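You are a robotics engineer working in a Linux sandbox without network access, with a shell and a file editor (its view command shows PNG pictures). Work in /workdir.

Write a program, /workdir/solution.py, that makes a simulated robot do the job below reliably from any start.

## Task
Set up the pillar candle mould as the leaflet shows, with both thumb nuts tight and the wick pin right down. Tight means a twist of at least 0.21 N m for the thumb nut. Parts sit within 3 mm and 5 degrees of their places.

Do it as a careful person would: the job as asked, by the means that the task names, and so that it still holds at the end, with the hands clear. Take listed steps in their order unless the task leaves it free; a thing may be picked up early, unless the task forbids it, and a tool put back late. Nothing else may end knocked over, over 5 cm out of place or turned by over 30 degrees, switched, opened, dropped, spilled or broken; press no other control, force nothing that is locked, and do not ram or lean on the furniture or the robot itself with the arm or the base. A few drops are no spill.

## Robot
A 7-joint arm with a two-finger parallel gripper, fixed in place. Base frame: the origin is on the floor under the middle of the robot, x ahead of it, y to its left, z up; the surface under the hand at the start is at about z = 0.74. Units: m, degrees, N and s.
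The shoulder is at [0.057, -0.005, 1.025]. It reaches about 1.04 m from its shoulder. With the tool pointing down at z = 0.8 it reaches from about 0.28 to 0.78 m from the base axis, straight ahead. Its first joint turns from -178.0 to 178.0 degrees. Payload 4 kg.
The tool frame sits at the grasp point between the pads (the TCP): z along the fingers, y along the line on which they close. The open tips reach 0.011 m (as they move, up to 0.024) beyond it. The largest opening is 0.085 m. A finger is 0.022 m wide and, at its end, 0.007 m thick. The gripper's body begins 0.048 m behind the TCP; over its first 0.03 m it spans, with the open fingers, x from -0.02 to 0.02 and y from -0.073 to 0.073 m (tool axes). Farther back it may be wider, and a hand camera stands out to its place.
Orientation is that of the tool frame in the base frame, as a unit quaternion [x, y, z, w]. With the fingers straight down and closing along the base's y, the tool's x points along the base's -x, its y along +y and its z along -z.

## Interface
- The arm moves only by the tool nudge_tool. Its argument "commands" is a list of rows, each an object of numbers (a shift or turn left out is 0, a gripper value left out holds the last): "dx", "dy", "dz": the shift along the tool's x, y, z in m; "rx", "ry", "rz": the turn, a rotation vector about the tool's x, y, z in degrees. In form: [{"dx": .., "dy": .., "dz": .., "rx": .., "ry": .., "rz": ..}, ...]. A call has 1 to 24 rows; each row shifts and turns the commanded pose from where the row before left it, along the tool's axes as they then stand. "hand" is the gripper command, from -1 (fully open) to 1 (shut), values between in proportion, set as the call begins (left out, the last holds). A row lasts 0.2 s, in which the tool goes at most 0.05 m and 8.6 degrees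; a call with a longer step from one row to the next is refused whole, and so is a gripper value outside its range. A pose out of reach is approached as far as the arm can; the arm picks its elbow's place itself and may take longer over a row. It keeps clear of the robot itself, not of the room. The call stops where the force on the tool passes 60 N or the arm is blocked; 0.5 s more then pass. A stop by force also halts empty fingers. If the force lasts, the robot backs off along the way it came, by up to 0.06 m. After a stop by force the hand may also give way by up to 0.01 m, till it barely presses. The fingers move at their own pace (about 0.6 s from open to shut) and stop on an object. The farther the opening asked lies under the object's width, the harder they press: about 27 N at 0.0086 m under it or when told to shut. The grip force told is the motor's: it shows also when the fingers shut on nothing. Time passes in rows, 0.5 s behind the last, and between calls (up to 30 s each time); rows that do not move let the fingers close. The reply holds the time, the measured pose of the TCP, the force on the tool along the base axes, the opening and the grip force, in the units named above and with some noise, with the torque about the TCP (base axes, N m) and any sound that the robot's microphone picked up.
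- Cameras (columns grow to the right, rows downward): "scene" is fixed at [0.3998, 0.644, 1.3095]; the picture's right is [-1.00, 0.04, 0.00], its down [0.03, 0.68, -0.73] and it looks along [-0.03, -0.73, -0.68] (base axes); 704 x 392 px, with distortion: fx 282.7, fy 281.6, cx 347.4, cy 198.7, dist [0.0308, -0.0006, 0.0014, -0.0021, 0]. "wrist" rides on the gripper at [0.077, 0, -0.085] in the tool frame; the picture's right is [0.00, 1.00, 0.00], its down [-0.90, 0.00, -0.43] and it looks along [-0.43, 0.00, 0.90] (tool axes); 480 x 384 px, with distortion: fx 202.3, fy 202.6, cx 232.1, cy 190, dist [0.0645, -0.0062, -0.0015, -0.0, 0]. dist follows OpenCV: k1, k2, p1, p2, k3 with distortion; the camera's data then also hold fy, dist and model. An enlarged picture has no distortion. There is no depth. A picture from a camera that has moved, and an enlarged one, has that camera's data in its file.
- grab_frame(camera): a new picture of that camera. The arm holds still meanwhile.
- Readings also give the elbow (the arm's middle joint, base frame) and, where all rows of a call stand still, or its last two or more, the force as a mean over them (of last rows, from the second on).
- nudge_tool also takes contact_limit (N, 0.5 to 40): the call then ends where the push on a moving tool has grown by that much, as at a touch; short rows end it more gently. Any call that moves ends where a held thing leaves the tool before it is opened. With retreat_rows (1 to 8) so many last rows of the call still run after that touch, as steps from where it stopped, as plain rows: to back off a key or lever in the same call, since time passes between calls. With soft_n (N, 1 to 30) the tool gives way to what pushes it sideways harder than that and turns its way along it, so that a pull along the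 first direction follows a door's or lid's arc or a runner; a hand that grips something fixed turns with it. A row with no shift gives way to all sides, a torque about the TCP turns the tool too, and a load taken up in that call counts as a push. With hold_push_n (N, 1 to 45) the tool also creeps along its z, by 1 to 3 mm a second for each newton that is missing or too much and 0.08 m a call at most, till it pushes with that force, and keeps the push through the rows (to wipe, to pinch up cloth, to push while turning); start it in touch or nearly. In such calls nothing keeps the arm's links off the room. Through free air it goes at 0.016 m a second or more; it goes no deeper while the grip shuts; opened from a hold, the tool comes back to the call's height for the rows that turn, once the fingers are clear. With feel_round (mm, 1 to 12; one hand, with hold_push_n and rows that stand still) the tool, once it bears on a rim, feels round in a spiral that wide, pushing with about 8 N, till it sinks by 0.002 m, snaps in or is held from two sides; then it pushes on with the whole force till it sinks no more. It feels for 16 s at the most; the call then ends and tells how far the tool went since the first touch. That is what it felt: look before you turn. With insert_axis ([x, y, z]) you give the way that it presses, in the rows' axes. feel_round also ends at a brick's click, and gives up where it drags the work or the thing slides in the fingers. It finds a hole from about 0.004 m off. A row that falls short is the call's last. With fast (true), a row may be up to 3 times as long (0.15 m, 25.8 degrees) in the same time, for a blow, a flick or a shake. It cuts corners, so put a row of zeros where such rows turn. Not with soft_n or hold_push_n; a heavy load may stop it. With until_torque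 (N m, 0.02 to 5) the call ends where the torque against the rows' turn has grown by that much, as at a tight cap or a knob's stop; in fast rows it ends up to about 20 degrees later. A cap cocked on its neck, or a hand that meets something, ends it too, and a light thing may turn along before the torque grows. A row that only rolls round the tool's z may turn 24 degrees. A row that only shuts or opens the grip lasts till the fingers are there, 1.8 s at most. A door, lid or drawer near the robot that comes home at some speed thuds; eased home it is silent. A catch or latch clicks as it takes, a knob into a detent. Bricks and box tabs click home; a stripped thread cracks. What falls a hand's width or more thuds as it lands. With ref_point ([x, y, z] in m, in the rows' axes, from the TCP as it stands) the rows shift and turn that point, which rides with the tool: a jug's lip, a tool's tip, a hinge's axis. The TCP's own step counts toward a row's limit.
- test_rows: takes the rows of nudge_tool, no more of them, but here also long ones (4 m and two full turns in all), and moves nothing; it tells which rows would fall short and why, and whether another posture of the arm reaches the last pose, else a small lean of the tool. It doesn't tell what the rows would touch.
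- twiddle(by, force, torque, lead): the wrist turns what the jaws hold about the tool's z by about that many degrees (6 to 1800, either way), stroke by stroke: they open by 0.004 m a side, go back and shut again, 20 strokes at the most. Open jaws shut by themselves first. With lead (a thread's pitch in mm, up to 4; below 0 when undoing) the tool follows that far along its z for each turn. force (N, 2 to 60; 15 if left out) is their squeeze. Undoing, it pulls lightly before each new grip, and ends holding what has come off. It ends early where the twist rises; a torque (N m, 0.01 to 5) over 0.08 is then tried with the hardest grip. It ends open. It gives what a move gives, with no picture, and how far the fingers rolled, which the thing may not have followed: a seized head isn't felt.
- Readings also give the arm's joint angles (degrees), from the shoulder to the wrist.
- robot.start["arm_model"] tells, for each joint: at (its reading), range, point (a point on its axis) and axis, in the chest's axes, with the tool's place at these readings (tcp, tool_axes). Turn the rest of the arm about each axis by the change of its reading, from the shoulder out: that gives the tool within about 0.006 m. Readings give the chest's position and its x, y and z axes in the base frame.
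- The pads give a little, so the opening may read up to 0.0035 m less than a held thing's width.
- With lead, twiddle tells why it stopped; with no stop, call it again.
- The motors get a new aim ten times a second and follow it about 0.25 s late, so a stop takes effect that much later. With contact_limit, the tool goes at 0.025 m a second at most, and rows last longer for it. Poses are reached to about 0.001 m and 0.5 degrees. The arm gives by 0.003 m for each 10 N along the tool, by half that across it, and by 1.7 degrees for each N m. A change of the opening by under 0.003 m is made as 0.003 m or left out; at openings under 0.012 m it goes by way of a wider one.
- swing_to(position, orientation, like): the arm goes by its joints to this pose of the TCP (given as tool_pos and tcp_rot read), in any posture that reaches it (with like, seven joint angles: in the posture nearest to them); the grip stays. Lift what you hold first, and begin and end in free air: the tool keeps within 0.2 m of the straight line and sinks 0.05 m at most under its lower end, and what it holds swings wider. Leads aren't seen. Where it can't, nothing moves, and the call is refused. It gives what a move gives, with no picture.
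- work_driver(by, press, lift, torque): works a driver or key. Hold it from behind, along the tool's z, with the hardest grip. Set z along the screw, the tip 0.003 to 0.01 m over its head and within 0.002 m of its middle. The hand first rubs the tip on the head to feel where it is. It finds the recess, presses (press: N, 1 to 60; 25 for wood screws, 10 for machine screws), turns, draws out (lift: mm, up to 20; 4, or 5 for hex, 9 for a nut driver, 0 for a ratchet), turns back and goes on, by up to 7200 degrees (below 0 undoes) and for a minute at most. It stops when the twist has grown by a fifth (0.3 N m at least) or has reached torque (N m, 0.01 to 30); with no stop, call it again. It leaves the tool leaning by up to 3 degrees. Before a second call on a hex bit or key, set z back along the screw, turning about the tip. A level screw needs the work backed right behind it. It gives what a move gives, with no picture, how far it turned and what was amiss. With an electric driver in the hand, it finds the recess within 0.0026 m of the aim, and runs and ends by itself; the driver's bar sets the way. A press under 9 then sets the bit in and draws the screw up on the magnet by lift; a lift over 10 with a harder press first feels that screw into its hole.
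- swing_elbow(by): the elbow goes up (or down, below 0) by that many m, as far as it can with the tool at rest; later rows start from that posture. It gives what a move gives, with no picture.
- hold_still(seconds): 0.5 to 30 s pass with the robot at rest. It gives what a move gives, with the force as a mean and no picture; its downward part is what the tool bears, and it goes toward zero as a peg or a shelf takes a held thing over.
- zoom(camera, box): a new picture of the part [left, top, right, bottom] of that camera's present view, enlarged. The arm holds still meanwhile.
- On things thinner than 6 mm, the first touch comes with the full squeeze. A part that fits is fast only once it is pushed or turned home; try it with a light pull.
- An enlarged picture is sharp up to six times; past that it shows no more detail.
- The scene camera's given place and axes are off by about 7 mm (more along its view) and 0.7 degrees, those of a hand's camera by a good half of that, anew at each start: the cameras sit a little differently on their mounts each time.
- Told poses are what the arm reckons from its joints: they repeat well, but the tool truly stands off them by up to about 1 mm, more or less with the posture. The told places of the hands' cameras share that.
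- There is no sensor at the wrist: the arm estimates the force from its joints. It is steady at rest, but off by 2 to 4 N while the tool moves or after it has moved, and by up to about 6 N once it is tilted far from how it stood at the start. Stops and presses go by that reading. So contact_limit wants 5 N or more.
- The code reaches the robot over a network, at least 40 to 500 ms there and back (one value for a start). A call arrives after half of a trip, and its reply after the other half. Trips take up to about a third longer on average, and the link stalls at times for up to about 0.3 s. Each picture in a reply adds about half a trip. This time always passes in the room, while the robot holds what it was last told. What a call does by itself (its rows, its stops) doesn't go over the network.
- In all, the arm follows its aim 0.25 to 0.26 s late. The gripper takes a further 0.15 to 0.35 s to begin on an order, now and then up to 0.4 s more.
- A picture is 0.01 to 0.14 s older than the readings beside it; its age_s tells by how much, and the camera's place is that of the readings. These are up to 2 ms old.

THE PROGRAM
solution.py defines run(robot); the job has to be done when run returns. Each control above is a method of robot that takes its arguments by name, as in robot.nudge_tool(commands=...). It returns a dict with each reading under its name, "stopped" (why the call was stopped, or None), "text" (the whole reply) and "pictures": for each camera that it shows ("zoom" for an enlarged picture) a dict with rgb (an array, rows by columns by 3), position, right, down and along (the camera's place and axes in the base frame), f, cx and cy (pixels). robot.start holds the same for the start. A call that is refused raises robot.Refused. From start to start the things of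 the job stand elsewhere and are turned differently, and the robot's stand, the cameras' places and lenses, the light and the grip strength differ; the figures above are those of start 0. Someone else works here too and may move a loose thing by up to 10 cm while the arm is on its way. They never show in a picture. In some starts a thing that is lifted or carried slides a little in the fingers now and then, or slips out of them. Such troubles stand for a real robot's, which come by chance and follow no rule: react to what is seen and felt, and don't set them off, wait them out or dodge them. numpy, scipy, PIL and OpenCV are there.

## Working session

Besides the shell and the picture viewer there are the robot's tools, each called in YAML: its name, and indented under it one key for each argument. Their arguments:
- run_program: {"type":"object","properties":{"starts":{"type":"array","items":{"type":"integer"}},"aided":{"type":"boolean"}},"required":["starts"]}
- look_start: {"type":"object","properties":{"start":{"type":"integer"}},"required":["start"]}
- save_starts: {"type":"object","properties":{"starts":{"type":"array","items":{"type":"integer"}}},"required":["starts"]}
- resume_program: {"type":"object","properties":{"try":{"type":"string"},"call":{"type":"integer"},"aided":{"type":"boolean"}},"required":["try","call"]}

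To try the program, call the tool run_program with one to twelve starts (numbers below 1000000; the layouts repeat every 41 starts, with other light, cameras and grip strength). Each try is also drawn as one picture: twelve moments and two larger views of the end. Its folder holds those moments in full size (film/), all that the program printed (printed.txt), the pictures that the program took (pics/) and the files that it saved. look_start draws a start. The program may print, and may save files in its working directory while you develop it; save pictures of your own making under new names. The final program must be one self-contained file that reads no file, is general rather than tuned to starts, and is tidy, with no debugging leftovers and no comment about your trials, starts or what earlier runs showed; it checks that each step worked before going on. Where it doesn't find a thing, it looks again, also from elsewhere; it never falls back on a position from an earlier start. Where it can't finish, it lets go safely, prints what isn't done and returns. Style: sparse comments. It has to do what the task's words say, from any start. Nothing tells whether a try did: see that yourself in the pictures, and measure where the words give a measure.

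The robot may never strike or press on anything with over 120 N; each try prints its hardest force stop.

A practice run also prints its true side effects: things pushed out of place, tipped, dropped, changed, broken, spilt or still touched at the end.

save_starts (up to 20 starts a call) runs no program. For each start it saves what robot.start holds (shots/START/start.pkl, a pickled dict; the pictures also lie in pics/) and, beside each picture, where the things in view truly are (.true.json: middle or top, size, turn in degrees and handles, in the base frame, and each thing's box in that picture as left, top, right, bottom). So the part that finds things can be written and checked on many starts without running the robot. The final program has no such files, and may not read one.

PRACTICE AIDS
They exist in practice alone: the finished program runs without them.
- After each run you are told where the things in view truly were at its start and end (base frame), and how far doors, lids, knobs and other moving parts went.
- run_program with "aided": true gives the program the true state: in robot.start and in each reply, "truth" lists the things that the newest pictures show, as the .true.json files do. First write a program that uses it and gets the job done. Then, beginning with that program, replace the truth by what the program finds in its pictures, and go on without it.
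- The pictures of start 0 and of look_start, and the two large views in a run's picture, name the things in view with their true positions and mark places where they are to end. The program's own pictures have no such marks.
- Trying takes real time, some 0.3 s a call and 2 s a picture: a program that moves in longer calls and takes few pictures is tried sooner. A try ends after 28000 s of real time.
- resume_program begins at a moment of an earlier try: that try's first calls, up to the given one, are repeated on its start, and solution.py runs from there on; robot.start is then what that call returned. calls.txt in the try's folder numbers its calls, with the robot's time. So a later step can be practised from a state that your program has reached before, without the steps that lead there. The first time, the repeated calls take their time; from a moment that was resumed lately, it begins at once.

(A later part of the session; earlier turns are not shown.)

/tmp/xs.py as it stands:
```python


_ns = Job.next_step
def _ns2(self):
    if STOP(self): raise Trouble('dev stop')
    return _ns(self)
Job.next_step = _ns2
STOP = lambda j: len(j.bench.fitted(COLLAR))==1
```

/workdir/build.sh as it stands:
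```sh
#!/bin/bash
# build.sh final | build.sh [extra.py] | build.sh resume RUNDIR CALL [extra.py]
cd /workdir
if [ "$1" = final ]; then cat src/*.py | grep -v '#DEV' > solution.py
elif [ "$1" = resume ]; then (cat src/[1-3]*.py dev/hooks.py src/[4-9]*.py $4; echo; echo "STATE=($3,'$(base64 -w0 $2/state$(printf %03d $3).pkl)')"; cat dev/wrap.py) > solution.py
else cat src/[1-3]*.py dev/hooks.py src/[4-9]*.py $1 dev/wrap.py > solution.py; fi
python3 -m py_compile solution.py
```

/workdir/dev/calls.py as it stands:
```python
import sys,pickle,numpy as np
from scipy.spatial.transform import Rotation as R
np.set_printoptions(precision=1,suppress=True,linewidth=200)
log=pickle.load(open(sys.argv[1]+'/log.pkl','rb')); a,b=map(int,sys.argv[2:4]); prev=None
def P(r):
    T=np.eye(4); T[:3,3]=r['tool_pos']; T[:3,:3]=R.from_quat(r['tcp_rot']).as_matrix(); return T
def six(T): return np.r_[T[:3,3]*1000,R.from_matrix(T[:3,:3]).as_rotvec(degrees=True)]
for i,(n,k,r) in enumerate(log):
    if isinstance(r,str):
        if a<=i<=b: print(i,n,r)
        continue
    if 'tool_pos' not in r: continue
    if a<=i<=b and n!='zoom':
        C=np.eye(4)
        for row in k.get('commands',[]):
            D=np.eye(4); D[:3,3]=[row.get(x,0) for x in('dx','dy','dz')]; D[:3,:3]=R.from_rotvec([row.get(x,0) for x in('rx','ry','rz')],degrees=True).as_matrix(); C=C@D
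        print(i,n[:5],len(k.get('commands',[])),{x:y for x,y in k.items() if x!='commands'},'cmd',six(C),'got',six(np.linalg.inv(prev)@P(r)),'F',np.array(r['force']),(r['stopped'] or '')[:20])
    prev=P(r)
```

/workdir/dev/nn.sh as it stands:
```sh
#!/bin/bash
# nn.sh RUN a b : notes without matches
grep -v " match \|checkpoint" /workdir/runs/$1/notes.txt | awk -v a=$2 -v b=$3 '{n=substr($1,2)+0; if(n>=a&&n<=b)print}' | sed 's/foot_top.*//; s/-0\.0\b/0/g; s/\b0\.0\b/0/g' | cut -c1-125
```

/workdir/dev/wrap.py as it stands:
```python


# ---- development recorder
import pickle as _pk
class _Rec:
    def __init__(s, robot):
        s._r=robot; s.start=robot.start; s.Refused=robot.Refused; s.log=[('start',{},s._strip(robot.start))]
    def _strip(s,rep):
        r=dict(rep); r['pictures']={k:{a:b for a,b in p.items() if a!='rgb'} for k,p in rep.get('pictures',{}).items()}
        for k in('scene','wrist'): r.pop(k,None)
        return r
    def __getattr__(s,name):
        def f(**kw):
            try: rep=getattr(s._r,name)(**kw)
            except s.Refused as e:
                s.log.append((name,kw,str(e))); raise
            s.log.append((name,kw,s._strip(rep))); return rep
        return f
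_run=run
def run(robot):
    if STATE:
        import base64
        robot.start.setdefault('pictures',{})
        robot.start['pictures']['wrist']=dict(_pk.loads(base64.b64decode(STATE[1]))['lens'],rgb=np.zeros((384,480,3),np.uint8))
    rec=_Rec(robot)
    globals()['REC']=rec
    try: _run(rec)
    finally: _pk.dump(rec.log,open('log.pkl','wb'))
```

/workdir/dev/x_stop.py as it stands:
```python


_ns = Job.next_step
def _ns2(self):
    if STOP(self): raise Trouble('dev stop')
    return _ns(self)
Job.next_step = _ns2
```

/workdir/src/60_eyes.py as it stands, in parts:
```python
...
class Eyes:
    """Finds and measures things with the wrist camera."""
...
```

run_program:
  starts: [28,29,30,31,32,33,34]

```text
start 28: the program ran to its end; ended at 434 s after 254 calls; force stops 0; side effects: none; picture: runs/044_start28/film.png
truly, at the start (base frame, m): mould foot middle [0.576, 0.244, 0.81], turned -81.0 degrees; mould plug middle [0.705, 0.183, 0.751], turned -82.0 degrees; mould half middle [0.488, 0.398, 0.78], turned 31.0 degrees; mould clip middle [0.641, 0.128, 0.77], turned -126.0 degrees; mould half middle [0.602, 0.462, 0.78], turned 96.0 degrees; mould clip middle [0.694, 0.088, 0.77], turned -86.0 degrees; pouring collar middle [0.72, 0.303, 0.75], turned -94.0 degrees; mould bridge middle [0.44, 0.26, 0.751], turned -110.0 degrees; wick pin middle [0.634, -0.013, 0.81], turned -77.0 degrees; thumb nut middle [0.486, 0.082, 0.748], turned 165.0 degrees; thumb nut middle [0.598, 0.099, 0.748], turned -178.0 degrees
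truly, at the end (base frame, m): mould foot middle [0.576, 0.244, 0.81], turned -81.0 degrees; mould half middle [0.579, 0.23, 0.8], turned -81.0 degrees; mould clip middle [0.578, 0.25, 0.808], turned 144.0 degrees; mould half middle [0.574, 0.257, 0.8], turned 99.0 degrees; mould clip middle [0.615, 0.25, 0.786], turned -82.0 degrees; mould bridge middle [0.44, 0.26, 0.751], turned -110.0 degrees; wick pin middle [0.634, -0.013, 0.81], turned -77.0 degrees; thumb nut middle [0.486, 0.082, 0.748], turned 165.0 degrees; thumb nut middle [0.598, 0.099, 0.748], turned -178.0 degrees
Trying again: the clip slipped out of the fingers.
Stopped: not found: clip. Not done: collar, nut, nut, pin, clip, clip, bridge.

start 29: the program ran to its end; ended at 826 s after 315 calls; force stops 1, the hardest at 60 N; side effects: none; picture: runs/044_start29/film.png
truly, at the start (base frame, m): mould foot middle [0.655, 0.059, 0.81], turned 9.0 degrees; mould plug middle [0.577, 0.275, 0.751], turned 179.0 degrees; mould half middle [0.591, 0.196, 0.78], turned -116.0 degrees; mould clip middle [0.636, -0.042, 0.77], turned -96.0 degrees; mould half middle [0.696, 0.301, 0.78], turned -60.0 degrees; mould clip middle [0.633, -0.12, 0.77], turned -86.0 degrees; pouring collar middle [0.495, 0.332, 0.75], turned 147.0 degrees; mould bridge middle [0.5, 0.007, 0.751], turned -95.0 degrees; wick pin middle [0.698, -0.172, 0.81], turned -127.0 degrees; thumb nut middle [0.577, -0.041, 0.748], turned -88.0 degrees; thumb nut middle [0.506, -0.11, 0.748], turned 53.0 degrees
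truly, at the end (base frame, m): mould foot middle [0.654, 0.059, 0.81], turned 9.0 degrees; mould plug middle [0.655, 0.059, 0.767], turned -160.0 degrees; mould half middle [0.641, 0.057, 0.8], turned -170.0 degrees; mould clip middle [0.648, 0.099, 0.786], turned 9.0 degrees; mould half middle [0.669, 0.062, 0.8], turned 10.0 degrees; mould clip middle [0.662, 0.019, 0.786], turned -171.0 degrees; pouring collar middle [0.655, 0.059, 0.843], turned 93.0 degrees; mould bridge middle [0.654, 0.059, 0.865], turned -171.0 degrees; wick pin middle [0.655, 0.059, 0.831], turned -157.0 degrees; thumb nut middle [0.595, 0.05, 0.875], turned 46.0 degrees; thumb nut middle [0.714, 0.069, 0.874], turned -24.0 degrees; leaflet middle [0.881, 0.032, 0.873], turned -97.0 degrees; pin block middle [0.697, -0.174, 0.76], turned -127.0 degrees
Trying again: the arm ran into something.
The mould is set up.

start 30: the program ran to its end; ended at 854 s after 325 calls; force stops 0; side effects: none; picture: runs/044_start30/film.png
truly, at the start (base frame, m): mould foot middle [0.525, 0.06, 0.81], turned -71.0 degrees; mould plug middle [0.68, 0.135, 0.751], turned 8.0 degrees; mould half middle [0.645, 0.25, 0.78], turned -39.0 degrees; mould clip middle [0.535, -0.104, 0.77], turned -100.0 degrees; mould half middle [0.496, 0.235, 0.78], turned 21.0 degrees; mould clip middle [0.513, -0.147, 0.77], turned -58.0 degrees; pouring collar middle [0.385, 0.2, 0.75], turned -87.0 degrees; mould bridge middle [0.403, 0.058, 0.751], turned -91.0 degrees; wick pin middle [0.624, -0.217, 0.81], turned -73.0 degrees; thumb nut middle [0.388, -0.127, 0.748], turned -55.0 degrees; thumb nut middle [0.461, -0.118, 0.748], turned -15.0 degrees; leaflet middle [0.865, 0.069,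 0.873], turned -87.0 degrees
truly, at the end (base frame, m): mould foot middle [0.525, 0.06, 0.81], turned -71.0 degrees; mould plug middle [0.525, 0.06, 0.767], turned 71.0 degrees; mould half middle [0.53, 0.047, 0.8], turned -72.0 degrees; mould clip middle [0.563, 0.073, 0.786], turned -71.0 degrees; mould half middle [0.521, 0.073, 0.8], turned 108.0 degrees; mould clip middle [0.487, 0.047, 0.786], turned 109.0 degrees; pouring collar middle [0.525, 0.06, 0.843], turned -100.0 degrees; mould bridge middle [0.525, 0.06, 0.865], turned -71.0 degrees; wick pin middle [0.526, 0.06, 0.831], turned -56.0 degrees; thumb nut middle [0.505, 0.116, 0.874], turned -23.0 degrees; thumb nut middle [0.545, 0.003, 0.875], turned -59.0 degrees; leaflet middle [0.865, 0.069, 0.873], turned -87.0 degrees; pin block middle [0.625, -0.218, 0.76], turned -73.0 degrees
Trying again: the collar is not where it was.
The mould is set up.

start 31: the program ran to its end; ended at 782 s after 308 calls; force stops 0; side effects: none; picture: runs/044_start31/film.png
truly, at the start (base frame, m): mould foot middle [0.571, 0.275, 0.81], turned -89.0 degrees; mould plug middle [0.688, 0.128, 0.751], turned 132.0 degrees; mould half middle [0.507, 0.467, 0.78], turned 93.0 degrees; mould clip middle [0.478, 0.162, 0.77], turned -93.0 degrees; mould half middle [0.68, 0.369, 0.78], turned 4.0 degrees; mould clip middle [0.473, 0.027, 0.77], turned -105.0 degrees; pouring collar middle [0.34, 0.305, 0.75], turned 136.0 degrees; mould bridge middle [0.423, 0.36, 0.751], turned -97.0 degrees; wick pin middle [0.545, -0.062, 0.81], turned -90.0 degrees; thumb nut middle [0.416, 0.208, 0.748], turned -122.0 degrees; thumb nut middle [0.545, 0.118, 0.748], turned -7.0 degrees; pin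 block middle [0.545, -0.063, 0.76], turned -90.0 degrees
truly, at the end (base frame, m): mould foot middle [0.571, 0.275, 0.81], turned -89.0 degrees; mould plug middle [0.571, 0.275, 0.767], turned 74.0 degrees; mould half middle [0.571, 0.289, 0.8], turned 92.0 degrees; mould clip middle [0.612, 0.276, 0.786], turned -88.0 degrees; mould half middle [0.572, 0.261, 0.8], turned -88.0 degrees; mould clip middle [0.532, 0.273, 0.786], turned 91.0 degrees; pouring collar middle [0.572, 0.275, 0.843], turned 168.0 degrees; mould bridge middle [0.571, 0.275, 0.865], turned -89.0 degrees; wick pin middle [0.571, 0.275, 0.831], turned -103.0 degrees; thumb nut middle [0.569, 0.335, 0.874], turned -67.0 degrees; thumb nut middle [0.572, 0.215, 0.874], turned 84.0 degrees; leaflet middle [0.888, 0.242, 0.873], turned -88.0 degrees; pin block middle [0.545, -0.063, 0.76], turned -90.0 degrees
The mould is set up.

start 32: the program ran to its end; ended at 393 s after 200 calls; force stops 0; side effects: pm plug on the floor; picture: runs/044_start32/film.png
truly, at the start (base frame, m): mould foot middle [0.534, 0.067, 0.81], turned -5.0 degrees; mould plug middle [0.416, -0.133, 0.751], turned 67.0 degrees; mould half middle [0.563, 0.192, 0.78], turned -85.0 degrees; mould clip middle [0.56, -0.076, 0.77], turned -101.0 degrees; mould half middle [0.619, 0.262, 0.78], turned 127.0 degrees; mould clip middle [0.541, -0.169, 0.77], turned -84.0 degrees; pouring collar middle [0.429, 0.235, 0.75], turned 171.0 degrees; mould bridge middle [0.393, 0.111, 0.751], turned -92.0 degrees; wick pin middle [0.601, -0.232, 0.81], turned -109.0 degrees; thumb nut middle [0.423, -0.052, 0.748], turned 127.0 degrees; thumb nut middle [0.476, -0.051, 0.748], turned 74.0 degrees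; pin block middle [0.602, -0.233, 0.76], turned -109.0 degrees
truly, at the end (base frame, m): mould foot middle [0.534, 0.067, 0.81], turned -5.0 degrees; mould half middle [0.563, 0.192, 0.78], turned -85.0 degrees; mould clip middle [0.56, -0.076, 0.77], turned -101.0 degrees; mould half middle [0.619, 0.262, 0.78], turned 127.0 degrees; mould clip middle [0.541, -0.169, 0.77], turned -84.0 degrees; pouring collar middle [0.429, 0.235, 0.75], turned 171.0 degrees; mould bridge middle [0.393, 0.111, 0.751], turned -92.0 degrees; wick pin middle [0.601, -0.232, 0.81], turned -109.0 degrees; thumb nut middle [0.423, -0.052, 0.748], turned 127.0 degrees; thumb nut middle [0.476, -0.051, 0.748], turned 74.0 degrees; brown wax layer middle [0.65, -0.5, 0.748], turned -90.0 degrees; cream wax layer middle [0.735, -0.5, 0.746], turned -90.0 degrees; pin block middle [0.602, -0.233, 0.76], turned -109.0 degrees
Trying again: the plug slipped out of the fingers.
Trying again: the plug is not where it was.
Trying again: the plug slipped out of the fingers.
Trying again: the plug slipped out of the fingers.
Stopped: not found: plug. Not done: plug, collar, nut, nut, pin, clip, clip, bridge, half, half.

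start 33: the program ran to its end; ended at 866 s after 320 calls; force stops 0; side effects: none; picture: runs/044_start33/film.png
truly, at the start (base frame, m): mould foot middle [0.587, 0.019, 0.81], turned 0.0 degrees; mould plug middle [0.37, -0.103, 0.751], turned -174.0 degrees; mould half middle [0.38, 0.189, 0.78], turned -94.0 degrees; mould clip middle [0.508, -0.095, 0.77], turned -66.0 degrees; mould half middle [0.645, 0.16, 0.78], turned -9.0 degrees; mould clip middle [0.586, -0.09, 0.77], turned -83.0 degrees; pouring collar middle [0.56, 0.163, 0.75], turned 103.0 degrees; mould bridge middle [0.405, 0.066, 0.751], turned -72.0 degrees; wick pin middle [0.6, -0.256, 0.81], turned -106.0 degrees; thumb nut middle [0.432, -0.064, 0.748], turned -92.0 degrees; thumb nut middle [0.488, -0.152, 0.748], turned 60.0 degrees
truly, at the end (base frame, m): mould foot middle [0.586, 0.019, 0.81], turned 0.0 degrees; mould plug middle [0.587, 0.018, 0.767], turned -11.0 degrees; mould half middle [0.573, 0.018, 0.8], turned -180.0 degrees; mould clip middle [0.586, -0.022, 0.786], turned 179.0 degrees; mould half middle [0.601, 0.018, 0.8], turned 0.0 degrees; mould clip middle [0.587, 0.058, 0.786], turned 0.0 degrees; pouring collar middle [0.587, 0.018, 0.843], turned 46.0 degrees; mould bridge middle [0.586, 0.019, 0.865], turned -180.0 degrees; wick pin middle [0.587, 0.019, 0.831], turned 106.0 degrees; thumb nut middle [0.646, 0.019, 0.874], turned -137.0 degrees; thumb nut middle [0.526, 0.018, 0.874], turned 75.0 degrees; leaflet middle [0.826, 0.016, 0.873], turned -86.0 degrees; pin block middle [0.6, -0.257, 0.76], turned -106.0 degrees
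The mould is set up.

start 34: the program ran to its end; ended at 875 s after 319 calls; force stops 0; side effects: none; picture: runs/044_start34/film.png
truly, at the start (base frame, m): mould foot middle [0.586, 0.182, 0.81], turned -91.0 degrees; mould plug middle [0.4, 0.216, 0.751], turned 61.0 degrees; mould half middle [0.512, 0.371, 0.78], turned -70.0 degrees; mould clip middle [0.687, 0.063, 0.77], turned -92.0 degrees; mould half middle [0.735, 0.393, 0.78], turned 5.0 degrees; mould clip middle [0.568, 0.038, 0.77], turned -85.0 degrees; pouring collar middle [0.73, 0.217, 0.75], turned 127.0 degrees; mould bridge middle [0.467, 0.146, 0.751], turned -87.0 degrees; wick pin middle [0.725, -0.004, 0.81], turned -66.0 degrees; thumb nut middle [0.393, 0.081, 0.748], turned -148.0 degrees; thumb nut middle [0.563, -0.013, 0.748], turned -14.0 degrees; pin block middle [0.726, -0.005, 0.76], turned -66.0 degrees
truly, at the end (base frame, m): mould foot middle [0.586, 0.182, 0.81], turned -91.0 degrees; mould plug middle [0.587, 0.182, 0.767], turned 13.0 degrees; mould half middle [0.587, 0.197, 0.8], turned 88.0 degrees; mould clip middle [0.626, 0.182, 0.786], turned -90.0 degrees; mould half middle [0.586, 0.168, 0.8], turned -91.0 degrees; mould clip middle [0.547, 0.184, 0.786], turned 89.0 degrees; pouring collar middle [0.586, 0.182, 0.843], turned 158.0 degrees; mould bridge middle [0.586, 0.183, 0.865], turned -91.0 degrees; wick pin middle [0.586, 0.183, 0.831], turned 0.0 degrees; thumb nut middle [0.587, 0.242, 0.874], turned -26.0 degrees; thumb nut middle [0.586, 0.122, 0.875], turned 96.0 degrees; pin block middle [0.726, -0.005, 0.76], turned -66.0 degrees; leaflet middle [0.918, 0.19, 0.873], turned -86.0 degrees
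The mould is set up.
```

```bash
cd /workdir; cat dev/fm.py; echo; head -c 2500 runs/044_start32/calls.txt | tail -c 1500; echo; sed -n 25,130p runs/044_start32/calls.txt | cut -c1-170
```

```text
import cv2,numpy as np,sys,glob,os
d='/workdir/runs/'+sys.argv[1]; cols=int(sys.argv[2])
calls=[int(l.split()[0]) for l in open(d+'/calls.txt') if 'zoom' in l]
files=sorted(glob.glob(d+'/pics/*_zoom.png'),key=lambda f:int(os.path.basename(f).split('_')[0]))
ims=[]
for n in map(int,sys.argv[3:]):
    im=cv2.resize(cv2.imread(files[calls.index(n)]),(480,384)); cv2.putText(im,str(n),(5,20),0,0.7,(0,255,255),2); ims.append(im)
while len(ims)%cols: ims.append(ims[0]*0)
cv2.imwrite('/workdir/dev/v.png',np.vstack([np.hstack(ims[i:i+cols]) for i in range(0,len(ims),cols)]))

 s zoom
58 123.1 s nudge_tool
59 123.4 s zoom
60 123.8 s zoom
61 127.5 s nudge_tool
62 127.7 s zoom
63 128.1 s zoom
64 131.8 s nudge_tool
65 132.0 s zoom
66 132.4 s zoom
67 144.3 s nudge_tool
68 144.6 s zoom
69 147.3 s nudge_tool
70 149.9 s nudge_tool
71 150.2 s zoom
72 153.0 s nudge_tool
73 153.3 s zoom
74 154.5 s nudge_tool
75 155.9 s nudge_tool
76 157.9 s nudge_tool
77 158.2 s zoom
78 159.7 s nudge_tool
79 162.8 s nudge_tool
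80 164.2 s hold_still
81 165.4 s nudge_tool
82 165.7 s zoom
83 169.8 s nudge_tool
84 170.1 s zoom
85 170.5 s zoom
86 174.2 s nudge_tool
87 174.4 s zoom
88 174.8 s zoom
89 178.5 s nudge_tool
90 178.8 s zoom
91 179.2 s zoom
92 191.0 s nudge_tool
93 191.2 s zoom
94 196.6 s nudge_tool
95 199.4 s nudge_tool
96 199.6 s zoom
97 202.2 s nudge_tool
98 202.5 s zoom
99 203.7 s nudge_tool
100 205.8 s nudge_tool
101 207.7 s nudge_tool
102 208.1 s zoom
103 209.4 s nudge_tool
104 211.8 s nudge_tool
105 217.7 s nudge_tool
106 219.1 s hold_still
107 224.8 s nudge_tool
108 227.9 s nudge_tool
109 228.2 s zoom
110 229.9 s nudge_tool
111 230.1 s zoom
112 230.5 s zoom
113 234.2 s nudge_tool
114 234.5 s zoom
115 234.9 s zoom
116 238.7 s nudge_tool
117 238.9 s zoom
118 239.3 s zoom
119 248.4 s nudge_tool
120 248.7 s zoom
121 249.0 s zoom
122 250.7 s nudge_tool
123 251.0 s zoom
124 251.4 s zoom
125 253.1 s nudge_tool
126 253.3 s zoom
127 253.8 s zoom
128 255.4 s nudge_tool
129 255.7 s zoom
130 256.1 s zoom
131 257.8 s nudge_tool
132 258.0 s zoom
133 258.4 s zoom
134 260.1 s nu
25 25.2 s zoom
26 56.9 s nudge_tool
27 61.6 s nudge_tool
28 61.9 s zoom
29 64.7 s nudge_tool
30 65.0 s zoom
31 66.2 s nudge_tool
32 67.6 s nudge_tool
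33 69.5 s nudge_tool
34 69.7 s zoom
35 71.2 s nudge_tool
36 73.6 s nudge_tool
37 75.0 s hold_still
38 76.7 s nudge_tool
39 76.9 s zoom
40 80.9 s nudge_tool
41 81.1 s zoom
42 81.5 s zoom
43 85.2 s nudge_tool
44 85.5 s zoom
45 85.9 s zoom
46 89.6 s nudge_tool
47 89.8 s zoom
48 90.3 s zoom
49 104.3 s nudge_tool
50 104.6 s zoom
51 108.1 s nudge_tool
52 111.9 s nudge_tool
53 112.2 s zoom
54 115.0 s nudge_tool
55 115.3 s zoom
56 118.8 s nudge_tool
57 119.0 s zoom
58 123.1 s nudge_tool
59 123.4 s zoom
60 123.8 s zoom
61 127.5 s nudge_tool
62 127.7 s zoom
63 128.1 s zoom
64 131.8 s nudge_tool
65 132.0 s zoom
66 132.4 s zoom
67 144.3 s nudge_tool
68 144.6 s zoom
69 147.3 s nudge_tool
70 149.9 s nudge_tool
71 150.2 s zoom
72 153.0 s nudge_tool
73 153.3 s zoom
74 154.5 s nudge_tool
75 155.9 s nudge_tool
76 157.9 s nudge_tool
77 158.2 s zoom
78 159.7 s nudge_tool
79 162.8 s nudge_tool
80 164.2 s hold_still
81 165.4 s nudge_tool
82 165.7 s zoom
83 169.8 s nudge_tool
84 170.1 s zoom
85 170.5 s zoom
86 174.2 s nudge_tool
87 174.4 s zoom
88 174.8 s zoom
89 178.5 s nudge_tool
90 178.8 s zoom
91 179.2 s zoom
92 191.0 s nudge_tool
93 191.2 s zoom
94 196.6 s nudge_tool
95 199.4 s nudge_tool
96 199.6 s zoom
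97 202.2 s nudge_tool
98 202.5 s zoom
99 203.7 s nudge_tool
100 205.8 s nudge_tool
101 207.7 s nudge_tool
102 208.1 s zoom
103 209.4 s nudge_tool
104 211.8 s nudge_tool
105 217.7 s nudge_tool
106 219.1 s hold_still
107 224.8 s nudge_tool
108 227.9 s nudge_tool
109 228.2 s zoom
110 229.9 s nudge_tool
111 230.1 s zoom
112 230.5 s zoom
113 234.2 s nudge_tool
114 234.5 s zoom
115 234.9 s zoom
116 238.7 s nudge_tool
117 238.9 s zoom
118 239.3 s zoom
119 248.4 s nudge_tool
120 248.7 s zoom
121 249.0 s zoom
122 250.7 s nudge_tool
123 251.0 s zoom
124 251.4 s zoom
125 253.1 s nudge_tool
126 253.3 s zoom
127 253.8 s zoom
128 255.4 s nudge_tool
129 255.7 s zoom
130 256.1 s zoom
```

View /workdir/runs/044_start32/film.png

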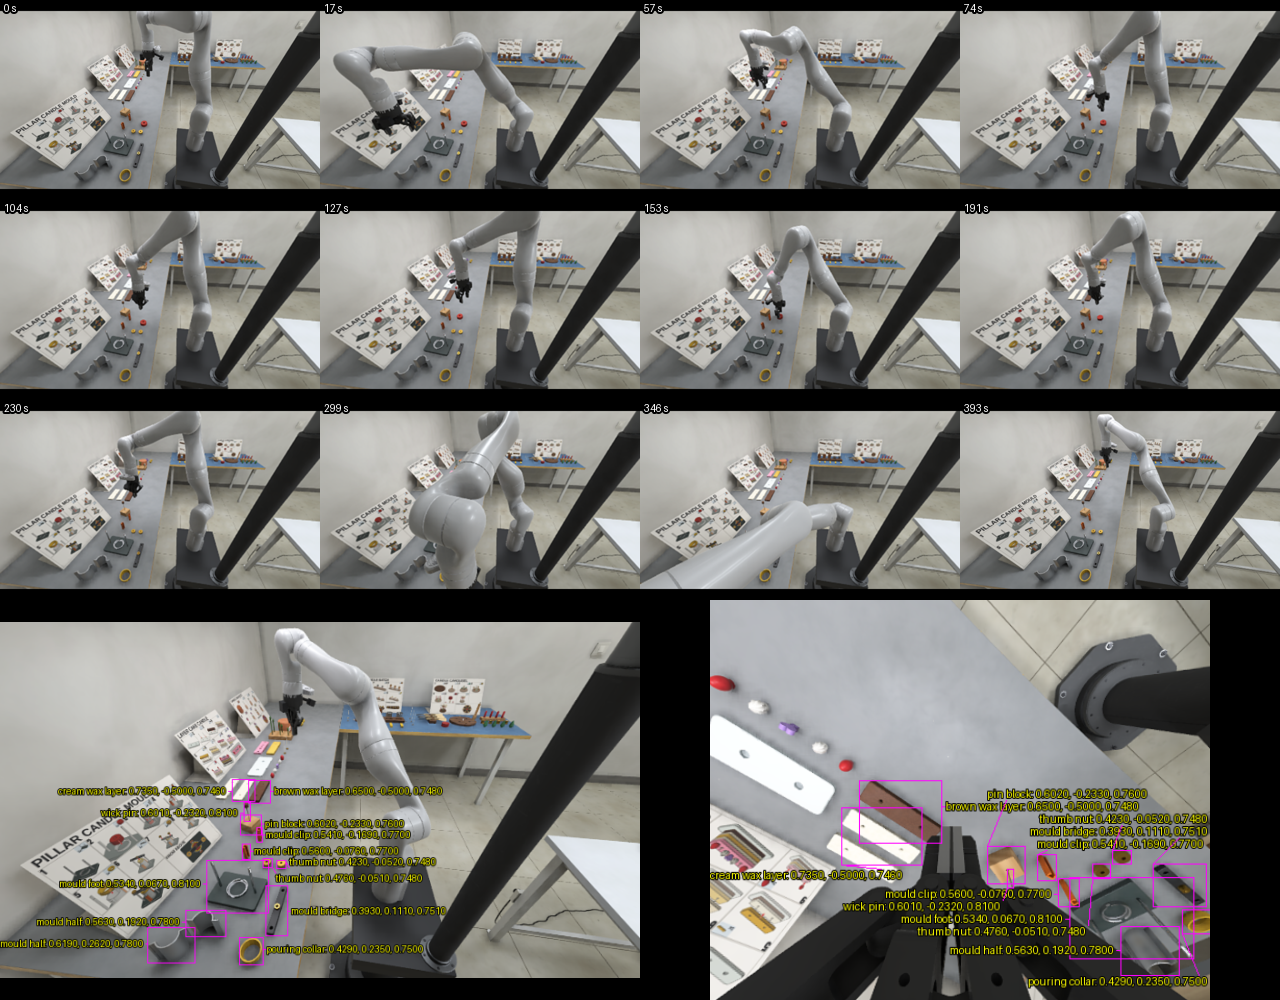

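```bash
cd /workdir && python3 dev/fm.py 044_start32 4 34 50 53 55 68 73 77 82 93 98 102 109 && python3 -c "
import cv2; im=cv2.imread('/workdir/dev/v.png'); cv2.imwrite('/workdir/dev/v.png',cv2.resize(im,None,fx=0.8,fy=0.8,interpolation=cv2.INTER_AREA))"
```

```text
(no output)
```

View /workdir/dev/v.png

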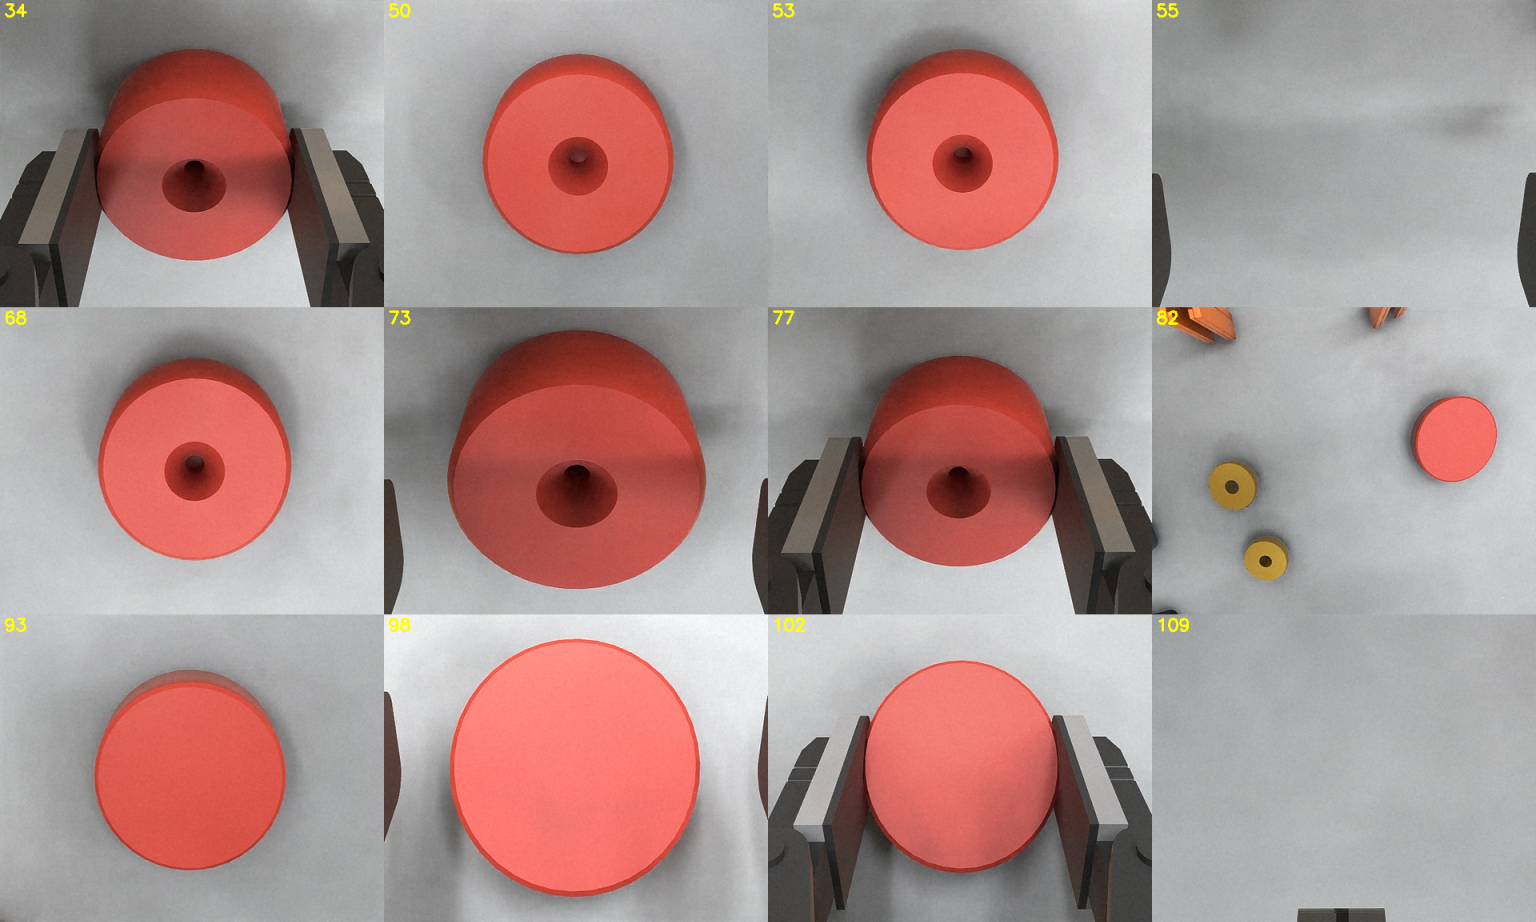

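```bash
cd /workdir && grep -n "hold_still" runs/044_start28/calls.txt; sed -n 135,185p runs/044_start28/calls.txt | tr '\n' ';' | cut -c1-1500; echo; cat runs/044_start29/printed.txt; grep -vE "nudge_tool$|zoom$" runs/044_start29/calls.txt | head -30
```

```text
161:161 251.8 s hold_still
135 208.3 s nudge_tool;136 213.5 s nudge_tool;137 214.7 s nudge_tool;138 216.4 s nudge_tool;139 216.5 s zoom;140 218.3 s nudge_tool;141 219.3 s nudge_tool;142 221.2 s nudge_tool;143 221.3 s zoom;144 223.5 s nudge_tool;145 226.5 s nudge_tool;146 227.7 s nudge_tool;147 228.8 s nudge_tool;148 230.4 s nudge_tool;149 231.7 s nudge_tool;150 232.9 s nudge_tool;151 237.4 s nudge_tool;152 237.5 s zoom;153 239.5 s nudge_tool;154 239.6 s zoom;155 241.6 s nudge_tool;156 243.4 s nudge_tool;157 244.6 s nudge_tool;158 244.7 s zoom;159 245.9 s nudge_tool;160 250.7 s nudge_tool;161 251.8 s hold_still;162 253.8 s nudge_tool;163 253.8 s zoom;164 257.5 s nudge_tool;165 257.6 s zoom;166 257.8 s zoom;167 261.2 s nudge_tool;168 261.3 s zoom;169 261.4 s zoom;170 264.8 s nudge_tool;171 264.9 s zoom;172 265.1 s zoom;173 289.5 s nudge_tool;174 289.6 s zoom;175 289.7 s zoom;176 291.1 s nudge_tool;177 291.2 s zoom;178 291.3 s zoom;179 292.8 s nudge_tool;180 292.9 s zoom;181 293.0 s zoom;182 294.4 s nudge_tool;183 294.5 s zoom;184 294.6 s zoom;185 296.1 s nudge_tool;

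Trying again: the arm ran into something.
The mould is set up.
1 4.9 s swing_to
59 106.8 s hold_still
242 423.0 s twiddle
244 495.2 s twiddle
246 525.6 s twiddle
266 612.1 s twiddle
268 672.6 s twiddle
270 718.0 s twiddle
272 755.7 s twiddle
282 776.4 s twiddle
```

```bash
cd /workdir && sed -n 48,75p runs/044_start29/calls.txt | tr '\n' ';'; python3 dev/fm.py 044_start28 3 158 163 165 166 168 171 && cp dev/v.png dev/v2.png; ls runs/044_start28/film
```

```text
48 81.0 s nudge_tool;49 86.4 s nudge_tool;50 87.6 s nudge_tool;51 92.0 s nudge_tool;52 93.0 s nudge_tool;53 96.5 s nudge_tool;54 97.2 s nudge_tool;55 98.0 s nudge_tool;56 103.3 s nudge_tool;57 104.1 s nudge_tool;58 105.7 s nudge_tool;59 106.8 s hold_still;60 107.6 s nudge_tool;61 109.5 s nudge_tool;62 110.8 s nudge_tool;63 113.5 s nudge_tool;64 113.6 s zoom;65 115.5 s nudge_tool;66 115.6 s zoom;67 116.7 s nudge_tool;68 118.8 s nudge_tool;69 120.0 s nudge_tool;70 120.0 s zoom;71 121.2 s nudge_tool;72 125.4 s nudge_tool;73 125.5 s zoom;74 126.1 s zoom;75 127.8 s nudge_tool;00_0s.png
01_15s.png
02_61s.png
03_80s.png
04_97s.png
05_116s.png
06_145s.png
07_172s.png
08_202s.png
09_239s.png
10_339s.png
11_434s.png
```

View /workdir/dev/v2.png

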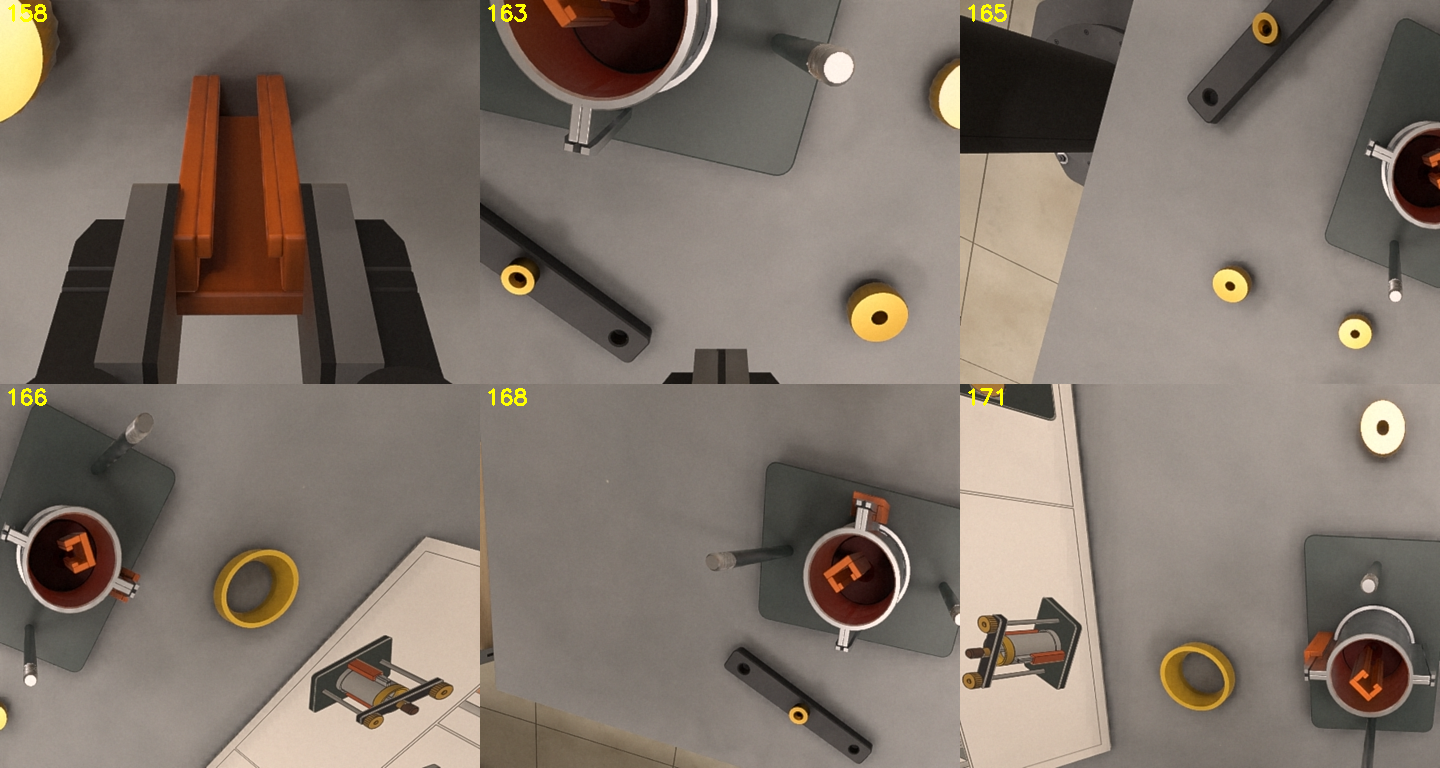

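```bash
cd /workdir && cat > solution.py <<'EOF'
def run(robot):
    print(robot.start['text'])
EOF
```

```text
(no output)
```

resume_program:
  try: "044_start29"
  call: 58

```text
start 29: the program ran to its end; ended at 106 s after 0 calls; force stops 1, the hardest at 60 N; side effects: none; picture: runs/045_start29/film.png
truly, at the start (base frame, m): mould foot middle [0.655, 0.059, 0.81], turned 9.0 degrees; mould plug middle [0.577, 0.275, 0.751], turned 179.0 degrees; mould half middle [0.591, 0.196, 0.78], turned -116.0 degrees; mould clip middle [0.636, -0.042, 0.77], turned -96.0 degrees; mould half middle [0.696, 0.301, 0.78], turned -60.0 degrees; mould clip middle [0.633, -0.12, 0.77], turned -86.0 degrees; pouring collar middle [0.495, 0.332, 0.75], turned 147.0 degrees; mould bridge middle [0.5, 0.007, 0.751], turned -95.0 degrees; wick pin middle [0.698, -0.172, 0.81], turned -127.0 degrees; thumb nut middle [0.577, -0.041, 0.748], turned -88.0 degrees; thumb nut middle [0.506, -0.11, 0.748], turned 53.0 degrees
truly, at the end (base frame, m): mould foot middle [0.655, 0.059, 0.81], turned 9.0 degrees; mould plug middle [0.655, 0.059, 0.767], turned -160.0 degrees; mould half middle [0.591, 0.196, 0.78], turned -116.0 degrees; mould clip middle [0.636, -0.042, 0.77], turned -96.0 degrees; mould half middle [0.696, 0.301, 0.78], turned -60.0 degrees; mould clip middle [0.633, -0.12, 0.77], turned -86.0 degrees; pouring collar middle [0.495, 0.332, 0.75], turned 147.0 degrees; mould bridge middle [0.5, 0.007, 0.751], turned -95.0 degrees; wick pin middle [0.698, -0.172, 0.81], turned -127.0 degrees; thumb nut middle [0.577, -0.041, 0.748], turned -88.0 degrees; thumb nut middle [0.506, -0.11, 0.748], turned 53.0 degrees; leaflet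 middle [0.881, 0.032, 0.873], turned -97.0 degrees; pin block middle [0.697, -0.174, 0.76], turned -127.0 degrees
time_s: 105.7
tool_pos: [0.6561, 0.0603, 0.8049]
tcp_rot: [0.891, 0.455, 0.002, 0.001]
force: [-1.0, -2.2, -0.7]
torque: [0.25, -0.22, -0.05]
gripper_width: 0.0197
finger_force: 0.1
joint angles: [6.8, 52.2, 2.3, 70.1, -2.1, 57.6, 49.8]
elbow: [0.3909, 0.034, 1.2829]
joints allow a turn about the tool's z of: [260.0, -160.0]
chest position: [0.0001, 0.0, 1.0249]
chest axes: [[1.0, 0.0, 0.0], [0.0, 1.0, 0.0], [0.0, 0.0, 1.0]]
stops so far: 1, the hardest at 60 N
stopped in row 5: the held thing left the tool; the commanded pose is now the measured one
```

```bash
cd /workdir && (cat dev/x_stop.py; echo "STOP = lambda j: any(t.finished for t in j.bench.fitted(PLUG))") > /tmp/xs.py; ./build.sh /tmp/xs.py
```

```text
(no output)
```

resume_program:
  try: "044_start29"
  call: 0

```text
refused: call: 1 to 315 in that try
```

resume_program:
  try: "044_start29"
  call: 1

```text
start 29: the program crashed; ended at 5 s after 0 calls; force stops 0; side effects: none; picture: runs/046_start29/film.png
truly, at the start (base frame, m): mould foot middle [0.655, 0.059, 0.81], turned 9.0 degrees; mould plug middle [0.577, 0.275, 0.751], turned 179.0 degrees; mould half middle [0.591, 0.196, 0.78], turned -116.0 degrees; mould clip middle [0.636, -0.042, 0.77], turned -96.0 degrees; mould half middle [0.696, 0.301, 0.78], turned -60.0 degrees; mould clip middle [0.633, -0.12, 0.77], turned -86.0 degrees; pouring collar middle [0.495, 0.332, 0.75], turned 147.0 degrees; mould bridge middle [0.5, 0.007, 0.751], turned -95.0 degrees; wick pin middle [0.698, -0.172, 0.81], turned -127.0 degrees; thumb nut middle [0.577, -0.041, 0.748], turned -88.0 degrees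; thumb nut middle [0.506, -0.11, 0.748], turned 53.0 degrees
truly, at the end (base frame, m): mould foot middle [0.655, 0.059, 0.81], turned 9.0 degrees; mould plug middle [0.577, 0.275, 0.751], turned 179.0 degrees; mould half middle [0.591, 0.196, 0.78], turned -116.0 degrees; mould clip middle [0.636, -0.042, 0.77], turned -96.0 degrees; mould half middle [0.696, 0.301, 0.78], turned -60.0 degrees; mould clip middle [0.633, -0.12, 0.77], turned -86.0 degrees; pouring collar middle [0.495, 0.332, 0.75], turned 147.0 degrees; mould bridge middle [0.5, 0.007, 0.751], turned -95.0 degrees; wick pin middle [0.698, -0.172, 0.81], turned -127.0 degrees; thumb nut middle [0.577, -0.041, 0.748], turned -88.0 degrees; thumb nut middle [0.506, -0.11, 0.748], turned 53.0 degrees; pin block middle [0.697, -0.174, 0.76], turned -127.0 degrees; brown wax layer middle [0.75, -0.45, 0.748], turned -90.0 degrees
Traceback (most recent call last):
  File "solution.py", line 2089, in run
    try: _run(rec)
         ~~~~^^^^^
  File "solution.py", line 2046, in run
    job = Job(robot)
  File "solution.py", line 1553, in __init__
    self.eyes = Eyes(robot, self.arm, self.bench)
                ~~~~^^^^^^^^^^^^^^^^^^^^^^^^^^^^^
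  File "solution.py", line 1243, in __init__
    self.lens = robot.start['pictures']['wrist']
                ~~~~~~~~~~~~~~~~~~~~~~~^^^^^^^^^
KeyError: 'wrist'
```

```bash
cd /workdir && cat > dev/x_lens.py <<'EOF'

_ei = Eyes.__init__
def _ei2(self, robot, arm, bench):
    if 'wrist' not in robot.start['pictures']:
        robot.start['pictures']['wrist'] = robot.grab_frame(camera='wrist')['pictures']['wrist']
    _ei(self, robot, arm, bench)
Eyes.__init__ = _ei2
EOF
(cat dev/x_lens.py dev/x_stop.py; echo "STOP = lambda j: any(t.finished for t in j.bench.fitted(PLUG))") > /tmp/xs.py; ./build.sh /tmp/xs.py
```

```text
(no output)
```

resume_program:
  try: "044_start29"
  call: 1

```text
start 29: the program ran to its end; ended at 93 s after 55 calls; force stops 0; side effects: none; picture: runs/047_start29/film.png
truly, at the start (base frame, m): mould foot middle [0.655, 0.059, 0.81], turned 9.0 degrees; mould plug middle [0.577, 0.275, 0.751], turned 179.0 degrees; mould half middle [0.591, 0.196, 0.78], turned -116.0 degrees; mould clip middle [0.636, -0.042, 0.77], turned -96.0 degrees; mould half middle [0.696, 0.301, 0.78], turned -60.0 degrees; mould clip middle [0.633, -0.12, 0.77], turned -86.0 degrees; pouring collar middle [0.495, 0.332, 0.75], turned 147.0 degrees; mould bridge middle [0.5, 0.007, 0.751], turned -95.0 degrees; wick pin middle [0.698, -0.172, 0.81], turned -127.0 degrees; thumb nut middle [0.577, -0.041, 0.748], turned -88.0 degrees; thumb nut middle [0.506, -0.11, 0.748], turned 53.0 degrees
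truly, at the end (base frame, m): mould foot middle [0.655, 0.059, 0.81], turned 9.0 degrees; mould plug middle [0.655, 0.06, 0.767], turned -159.0 degrees; mould half middle [0.591, 0.196, 0.78], turned -116.0 degrees; mould clip middle [0.636, -0.042, 0.77], turned -96.0 degrees; mould half middle [0.696, 0.301, 0.78], turned -60.0 degrees; mould clip middle [0.633, -0.12, 0.77], turned -86.0 degrees; pouring collar middle [0.495, 0.332, 0.75], turned 147.0 degrees; mould bridge middle [0.5, 0.007, 0.751], turned -95.0 degrees; wick pin middle [0.698, -0.172, 0.81], turned -127.0 degrees; thumb nut middle [0.577, -0.041, 0.748], turned -88.0 degrees; thumb nut middle [0.506, -0.11, 0.748], turned 53.0 degrees; leaflet middle [0.881, 0.032, 0.873], turned -97.0 degrees; pin block middle [0.697, -0.174, 0.76], turned -127.0 degrees
Traceback (most recent call last):
  File "solution.py", line 2049, in run
    job.assemble()
    ~~~~~~~~~~~~^^
  File "solution.py", line 2012, in assemble
    if not self.next_step():
           ~~~~~~~~~~~~~~^^
  File "solution.py", line 2066, in _ns2
    if STOP(self): raise Trouble('dev stop')
                   ^^^^^^^^^^^^^^^^^^^^^^^^^
<run_path>.Trouble: dev stop
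Stopped: dev stop. Not done: collar, nut, nut, pin, clip, clip, bridge, half, half.
```

```bash
cd /workdir && dev/nn.sh 047_start29 30 70 | cut -c1-130; python3 dev/calls.py runs/047_start29 40 56 | cut -c1-220; grep -h "pressed" runs/0[34]*/notes.txt | awk '{print $3, $6}' | tr -d ']' | sort -n | awk '{printf "%s/%s ", $1,$2}'
```

```text
#31 o14 see plug q0.95 n140 d <0.1 0 0|0 0 0> 
#33 down [-0.8 0.3 1.3]mm [0.5 -0.7 -0.8]
#34 grip 0.0463 [0.3 -0.5 2.2]
#35 o15 held plug q0.74 n116 d <0.5 -0.5 0|0 0 -2.3> 
#38 o16 held plug q0.63 n116 d <0 -0.1 0.2|0.1 -0.2 0> 
#38 o17 held plug q0.90 n116 d <-0.7 0 1.1|0.1 -0.6 0> 
#39 o18 see foot q0.94 n379 d <0.1 2.1 0|0 0 0.2> 
#41 o19 held plug q0.88 n115 d <0 0 0|0 0 0> 
#41 o20 held plug q0.88 n115 d <0.1 0 -0.1|0 0.1 0> 
#43 stopped stopped in row 9: the force on the tool changed by as much a [1.7 -0.8 0.7]
#43 in 0 0 7 [-0.1 -0.2 1.4]mm [1.7 -0.8 0.7]
#46 o21 see plug q0.88 n140 d <0.3 -0.3 2.4|0 0 0> 
#46 seated plug <0.3 -0.3 2.4|0 0 0>
#51 pressed -1.73 [-7.2 -4.3 23.1]
40 nudge 8 {} cmd [  2.   -1.2 121.4  -0.1   0.7  -0.2] got [  2.1  -1.2 121.   -0.3   0.6  -0.3] F [ 0.1  0.1 -1. ] 
42 nudge 2 {} cmd [-0.2  0.1  6.1  0.   0.   0. ] got [ 0.2  0.3  6.2 -0.   0.   0. ] F [-0.5 -1.3 -0.7] 
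43 nudge 9 {'contact_limit': 7} cmd [-0.2 -0.  16.5  0.   0.   0. ] got [-0.8  0.3 12.2  0.1  0.1 -0.2] F [ 1.7 -0.8  0.7] stopped in row 9: th
44 nudge 1 {'hand': -0.45882352941176463} cmd [0. 0. 0. 0. 0. 0.] got [ 0.1 -0.2  0.  -0.  -0.   0. ] F [ 1.6 -0.2  0.6] 
45 nudge 5 {} cmd [  0.3  -0.1 -40.    0.    0.    0. ] got [  0.2  -0.5 -39.7  -0.   -0.    0. ] F [ 1.4  1.4 -1.3] 
47 nudge 11 {} cmd [ 0.6  0.4 14.8 -0.1 -0.5 -2.1] got [ 0.7  0.9 15.1 -0.4 -0.3 -1.8] F [-0.1 -0.9 -1.4] 
48 nudge 1 {'hand': 0.5294117647058824} cmd [0. 0. 0. 0. 0. 0.] got [-0.1 -0.3 -0.5  0.  -0.  -0. ] F [ 0.6 -1.6 -1.7] 
49 nudge 1 {} cmd [ 0.  -0.1  7.9  0.1 -0.  -0.1] got [-0.  -0.   7.6  0.  -0.  -0. ] F [ 0.9 -1.7 -1. ] 
50 nudge 24 {'contact_limit': 25} cmd [-0.  -0.  23.1  0.  -0.  -0.1] got [ 0.2  1.6 10.2  0.1  0.2  0. ] F [-4.7 -4.  20.7] 
51 nudge 1 {'contact_limit': 25} cmd [0. 0. 1. 0. 0. 0.] got [-0.  -0.   0.   0.1 -0.1 -0. ] F [-7.2 -4.3 23.1] 
52 nudge 5 {} cmd [  0.   0. -18.   0.   0.   0.] got [-0.  -1.6 -3.7  0.1 -0.1 -0.4] F [-0.4 -2.4 -1.3] 
53 nudge 1 {} cmd [  0.   0. -14.   0.  -0.   0.] got [ -0.4  -0.4 -14.1  -0.    0.    0. ] F [ 1.1 -3.  -1.1] 
54 nudge 6 {} cmd [   0.    0. -104.    0.    0.    0.] got [  -0.1    0.4 -104.4   -0.     0.     0. ] F [ 1.3 -1.6 -1.4] 
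55 nudge 2 {} cmd [  0.   0. -60.   0.   0.   0.] got [  0.2  -0.  -59.5  -0.2   0.   -0. ] F [-1.3 -2.3 -0.7] 
-2.43/22.0 -2.32/16.9 -2.13/18.1 -2.13/25.4 -1.93/22.5 -1.83/22.6 -1.73/22.7 -1.73/23.1 -1.73/23.1 -1.73/23.2 -1.73/24.4 -1.73/24.7 -1.63/23.1 -1.63/23.8 -1.63/24.1 -1.63/26.0 -1.53/32.5 -1.43/0.7 -1.43/2.5 -1.43/21.4 -1.33/20.3 -1.33/22.3 -1.33/22.3 -1.33/24.3 -1.33/25.3 -1.23/21.1 -1.23/23.6 -1.23/25.7 -1.23/4.4 -1.13/1.7 -1.13/23.2 -1.13/24.2 -1.13/24.4 -1.13/3.5 -1.13/4.8 -1.03/1.2 -1.03/1.3 -1.03/2.4 -1.03/20.0 -1.03/20.6 -1.03/21.3 -1.03/23.5 -1.02/17.7 -0.931/-1.0 -0.931/0.6 -0.931/1.2 -0.931/18.1 -0.931/2.3 -0.931/2.5 -0.931/20.4 -0.931/24.3 -0.931/3.3 -0.931/4.0 -0.831/1.4 -0.831/2.5 -0.831/23.5 -0.831/3.8 -0.731/0.5 -0.731/1.5 -0.731/1.9 -0.731/20.7 -0.72/1.1 -0.631/1.1 -0.631/1.4 -0.631/4.3 -0.531/0.7 -0.531/2.4 -0.531/24.3 -0.531/44.8 -0.431/22.5 -0.331/-0.4 -0.331/-0.6 -0.231/28.1 -0.131/-3.1 -0.0309/5.2 0.0691/-0.5 0.469/2.5 1.07/3.1 1.57/1.5 
```

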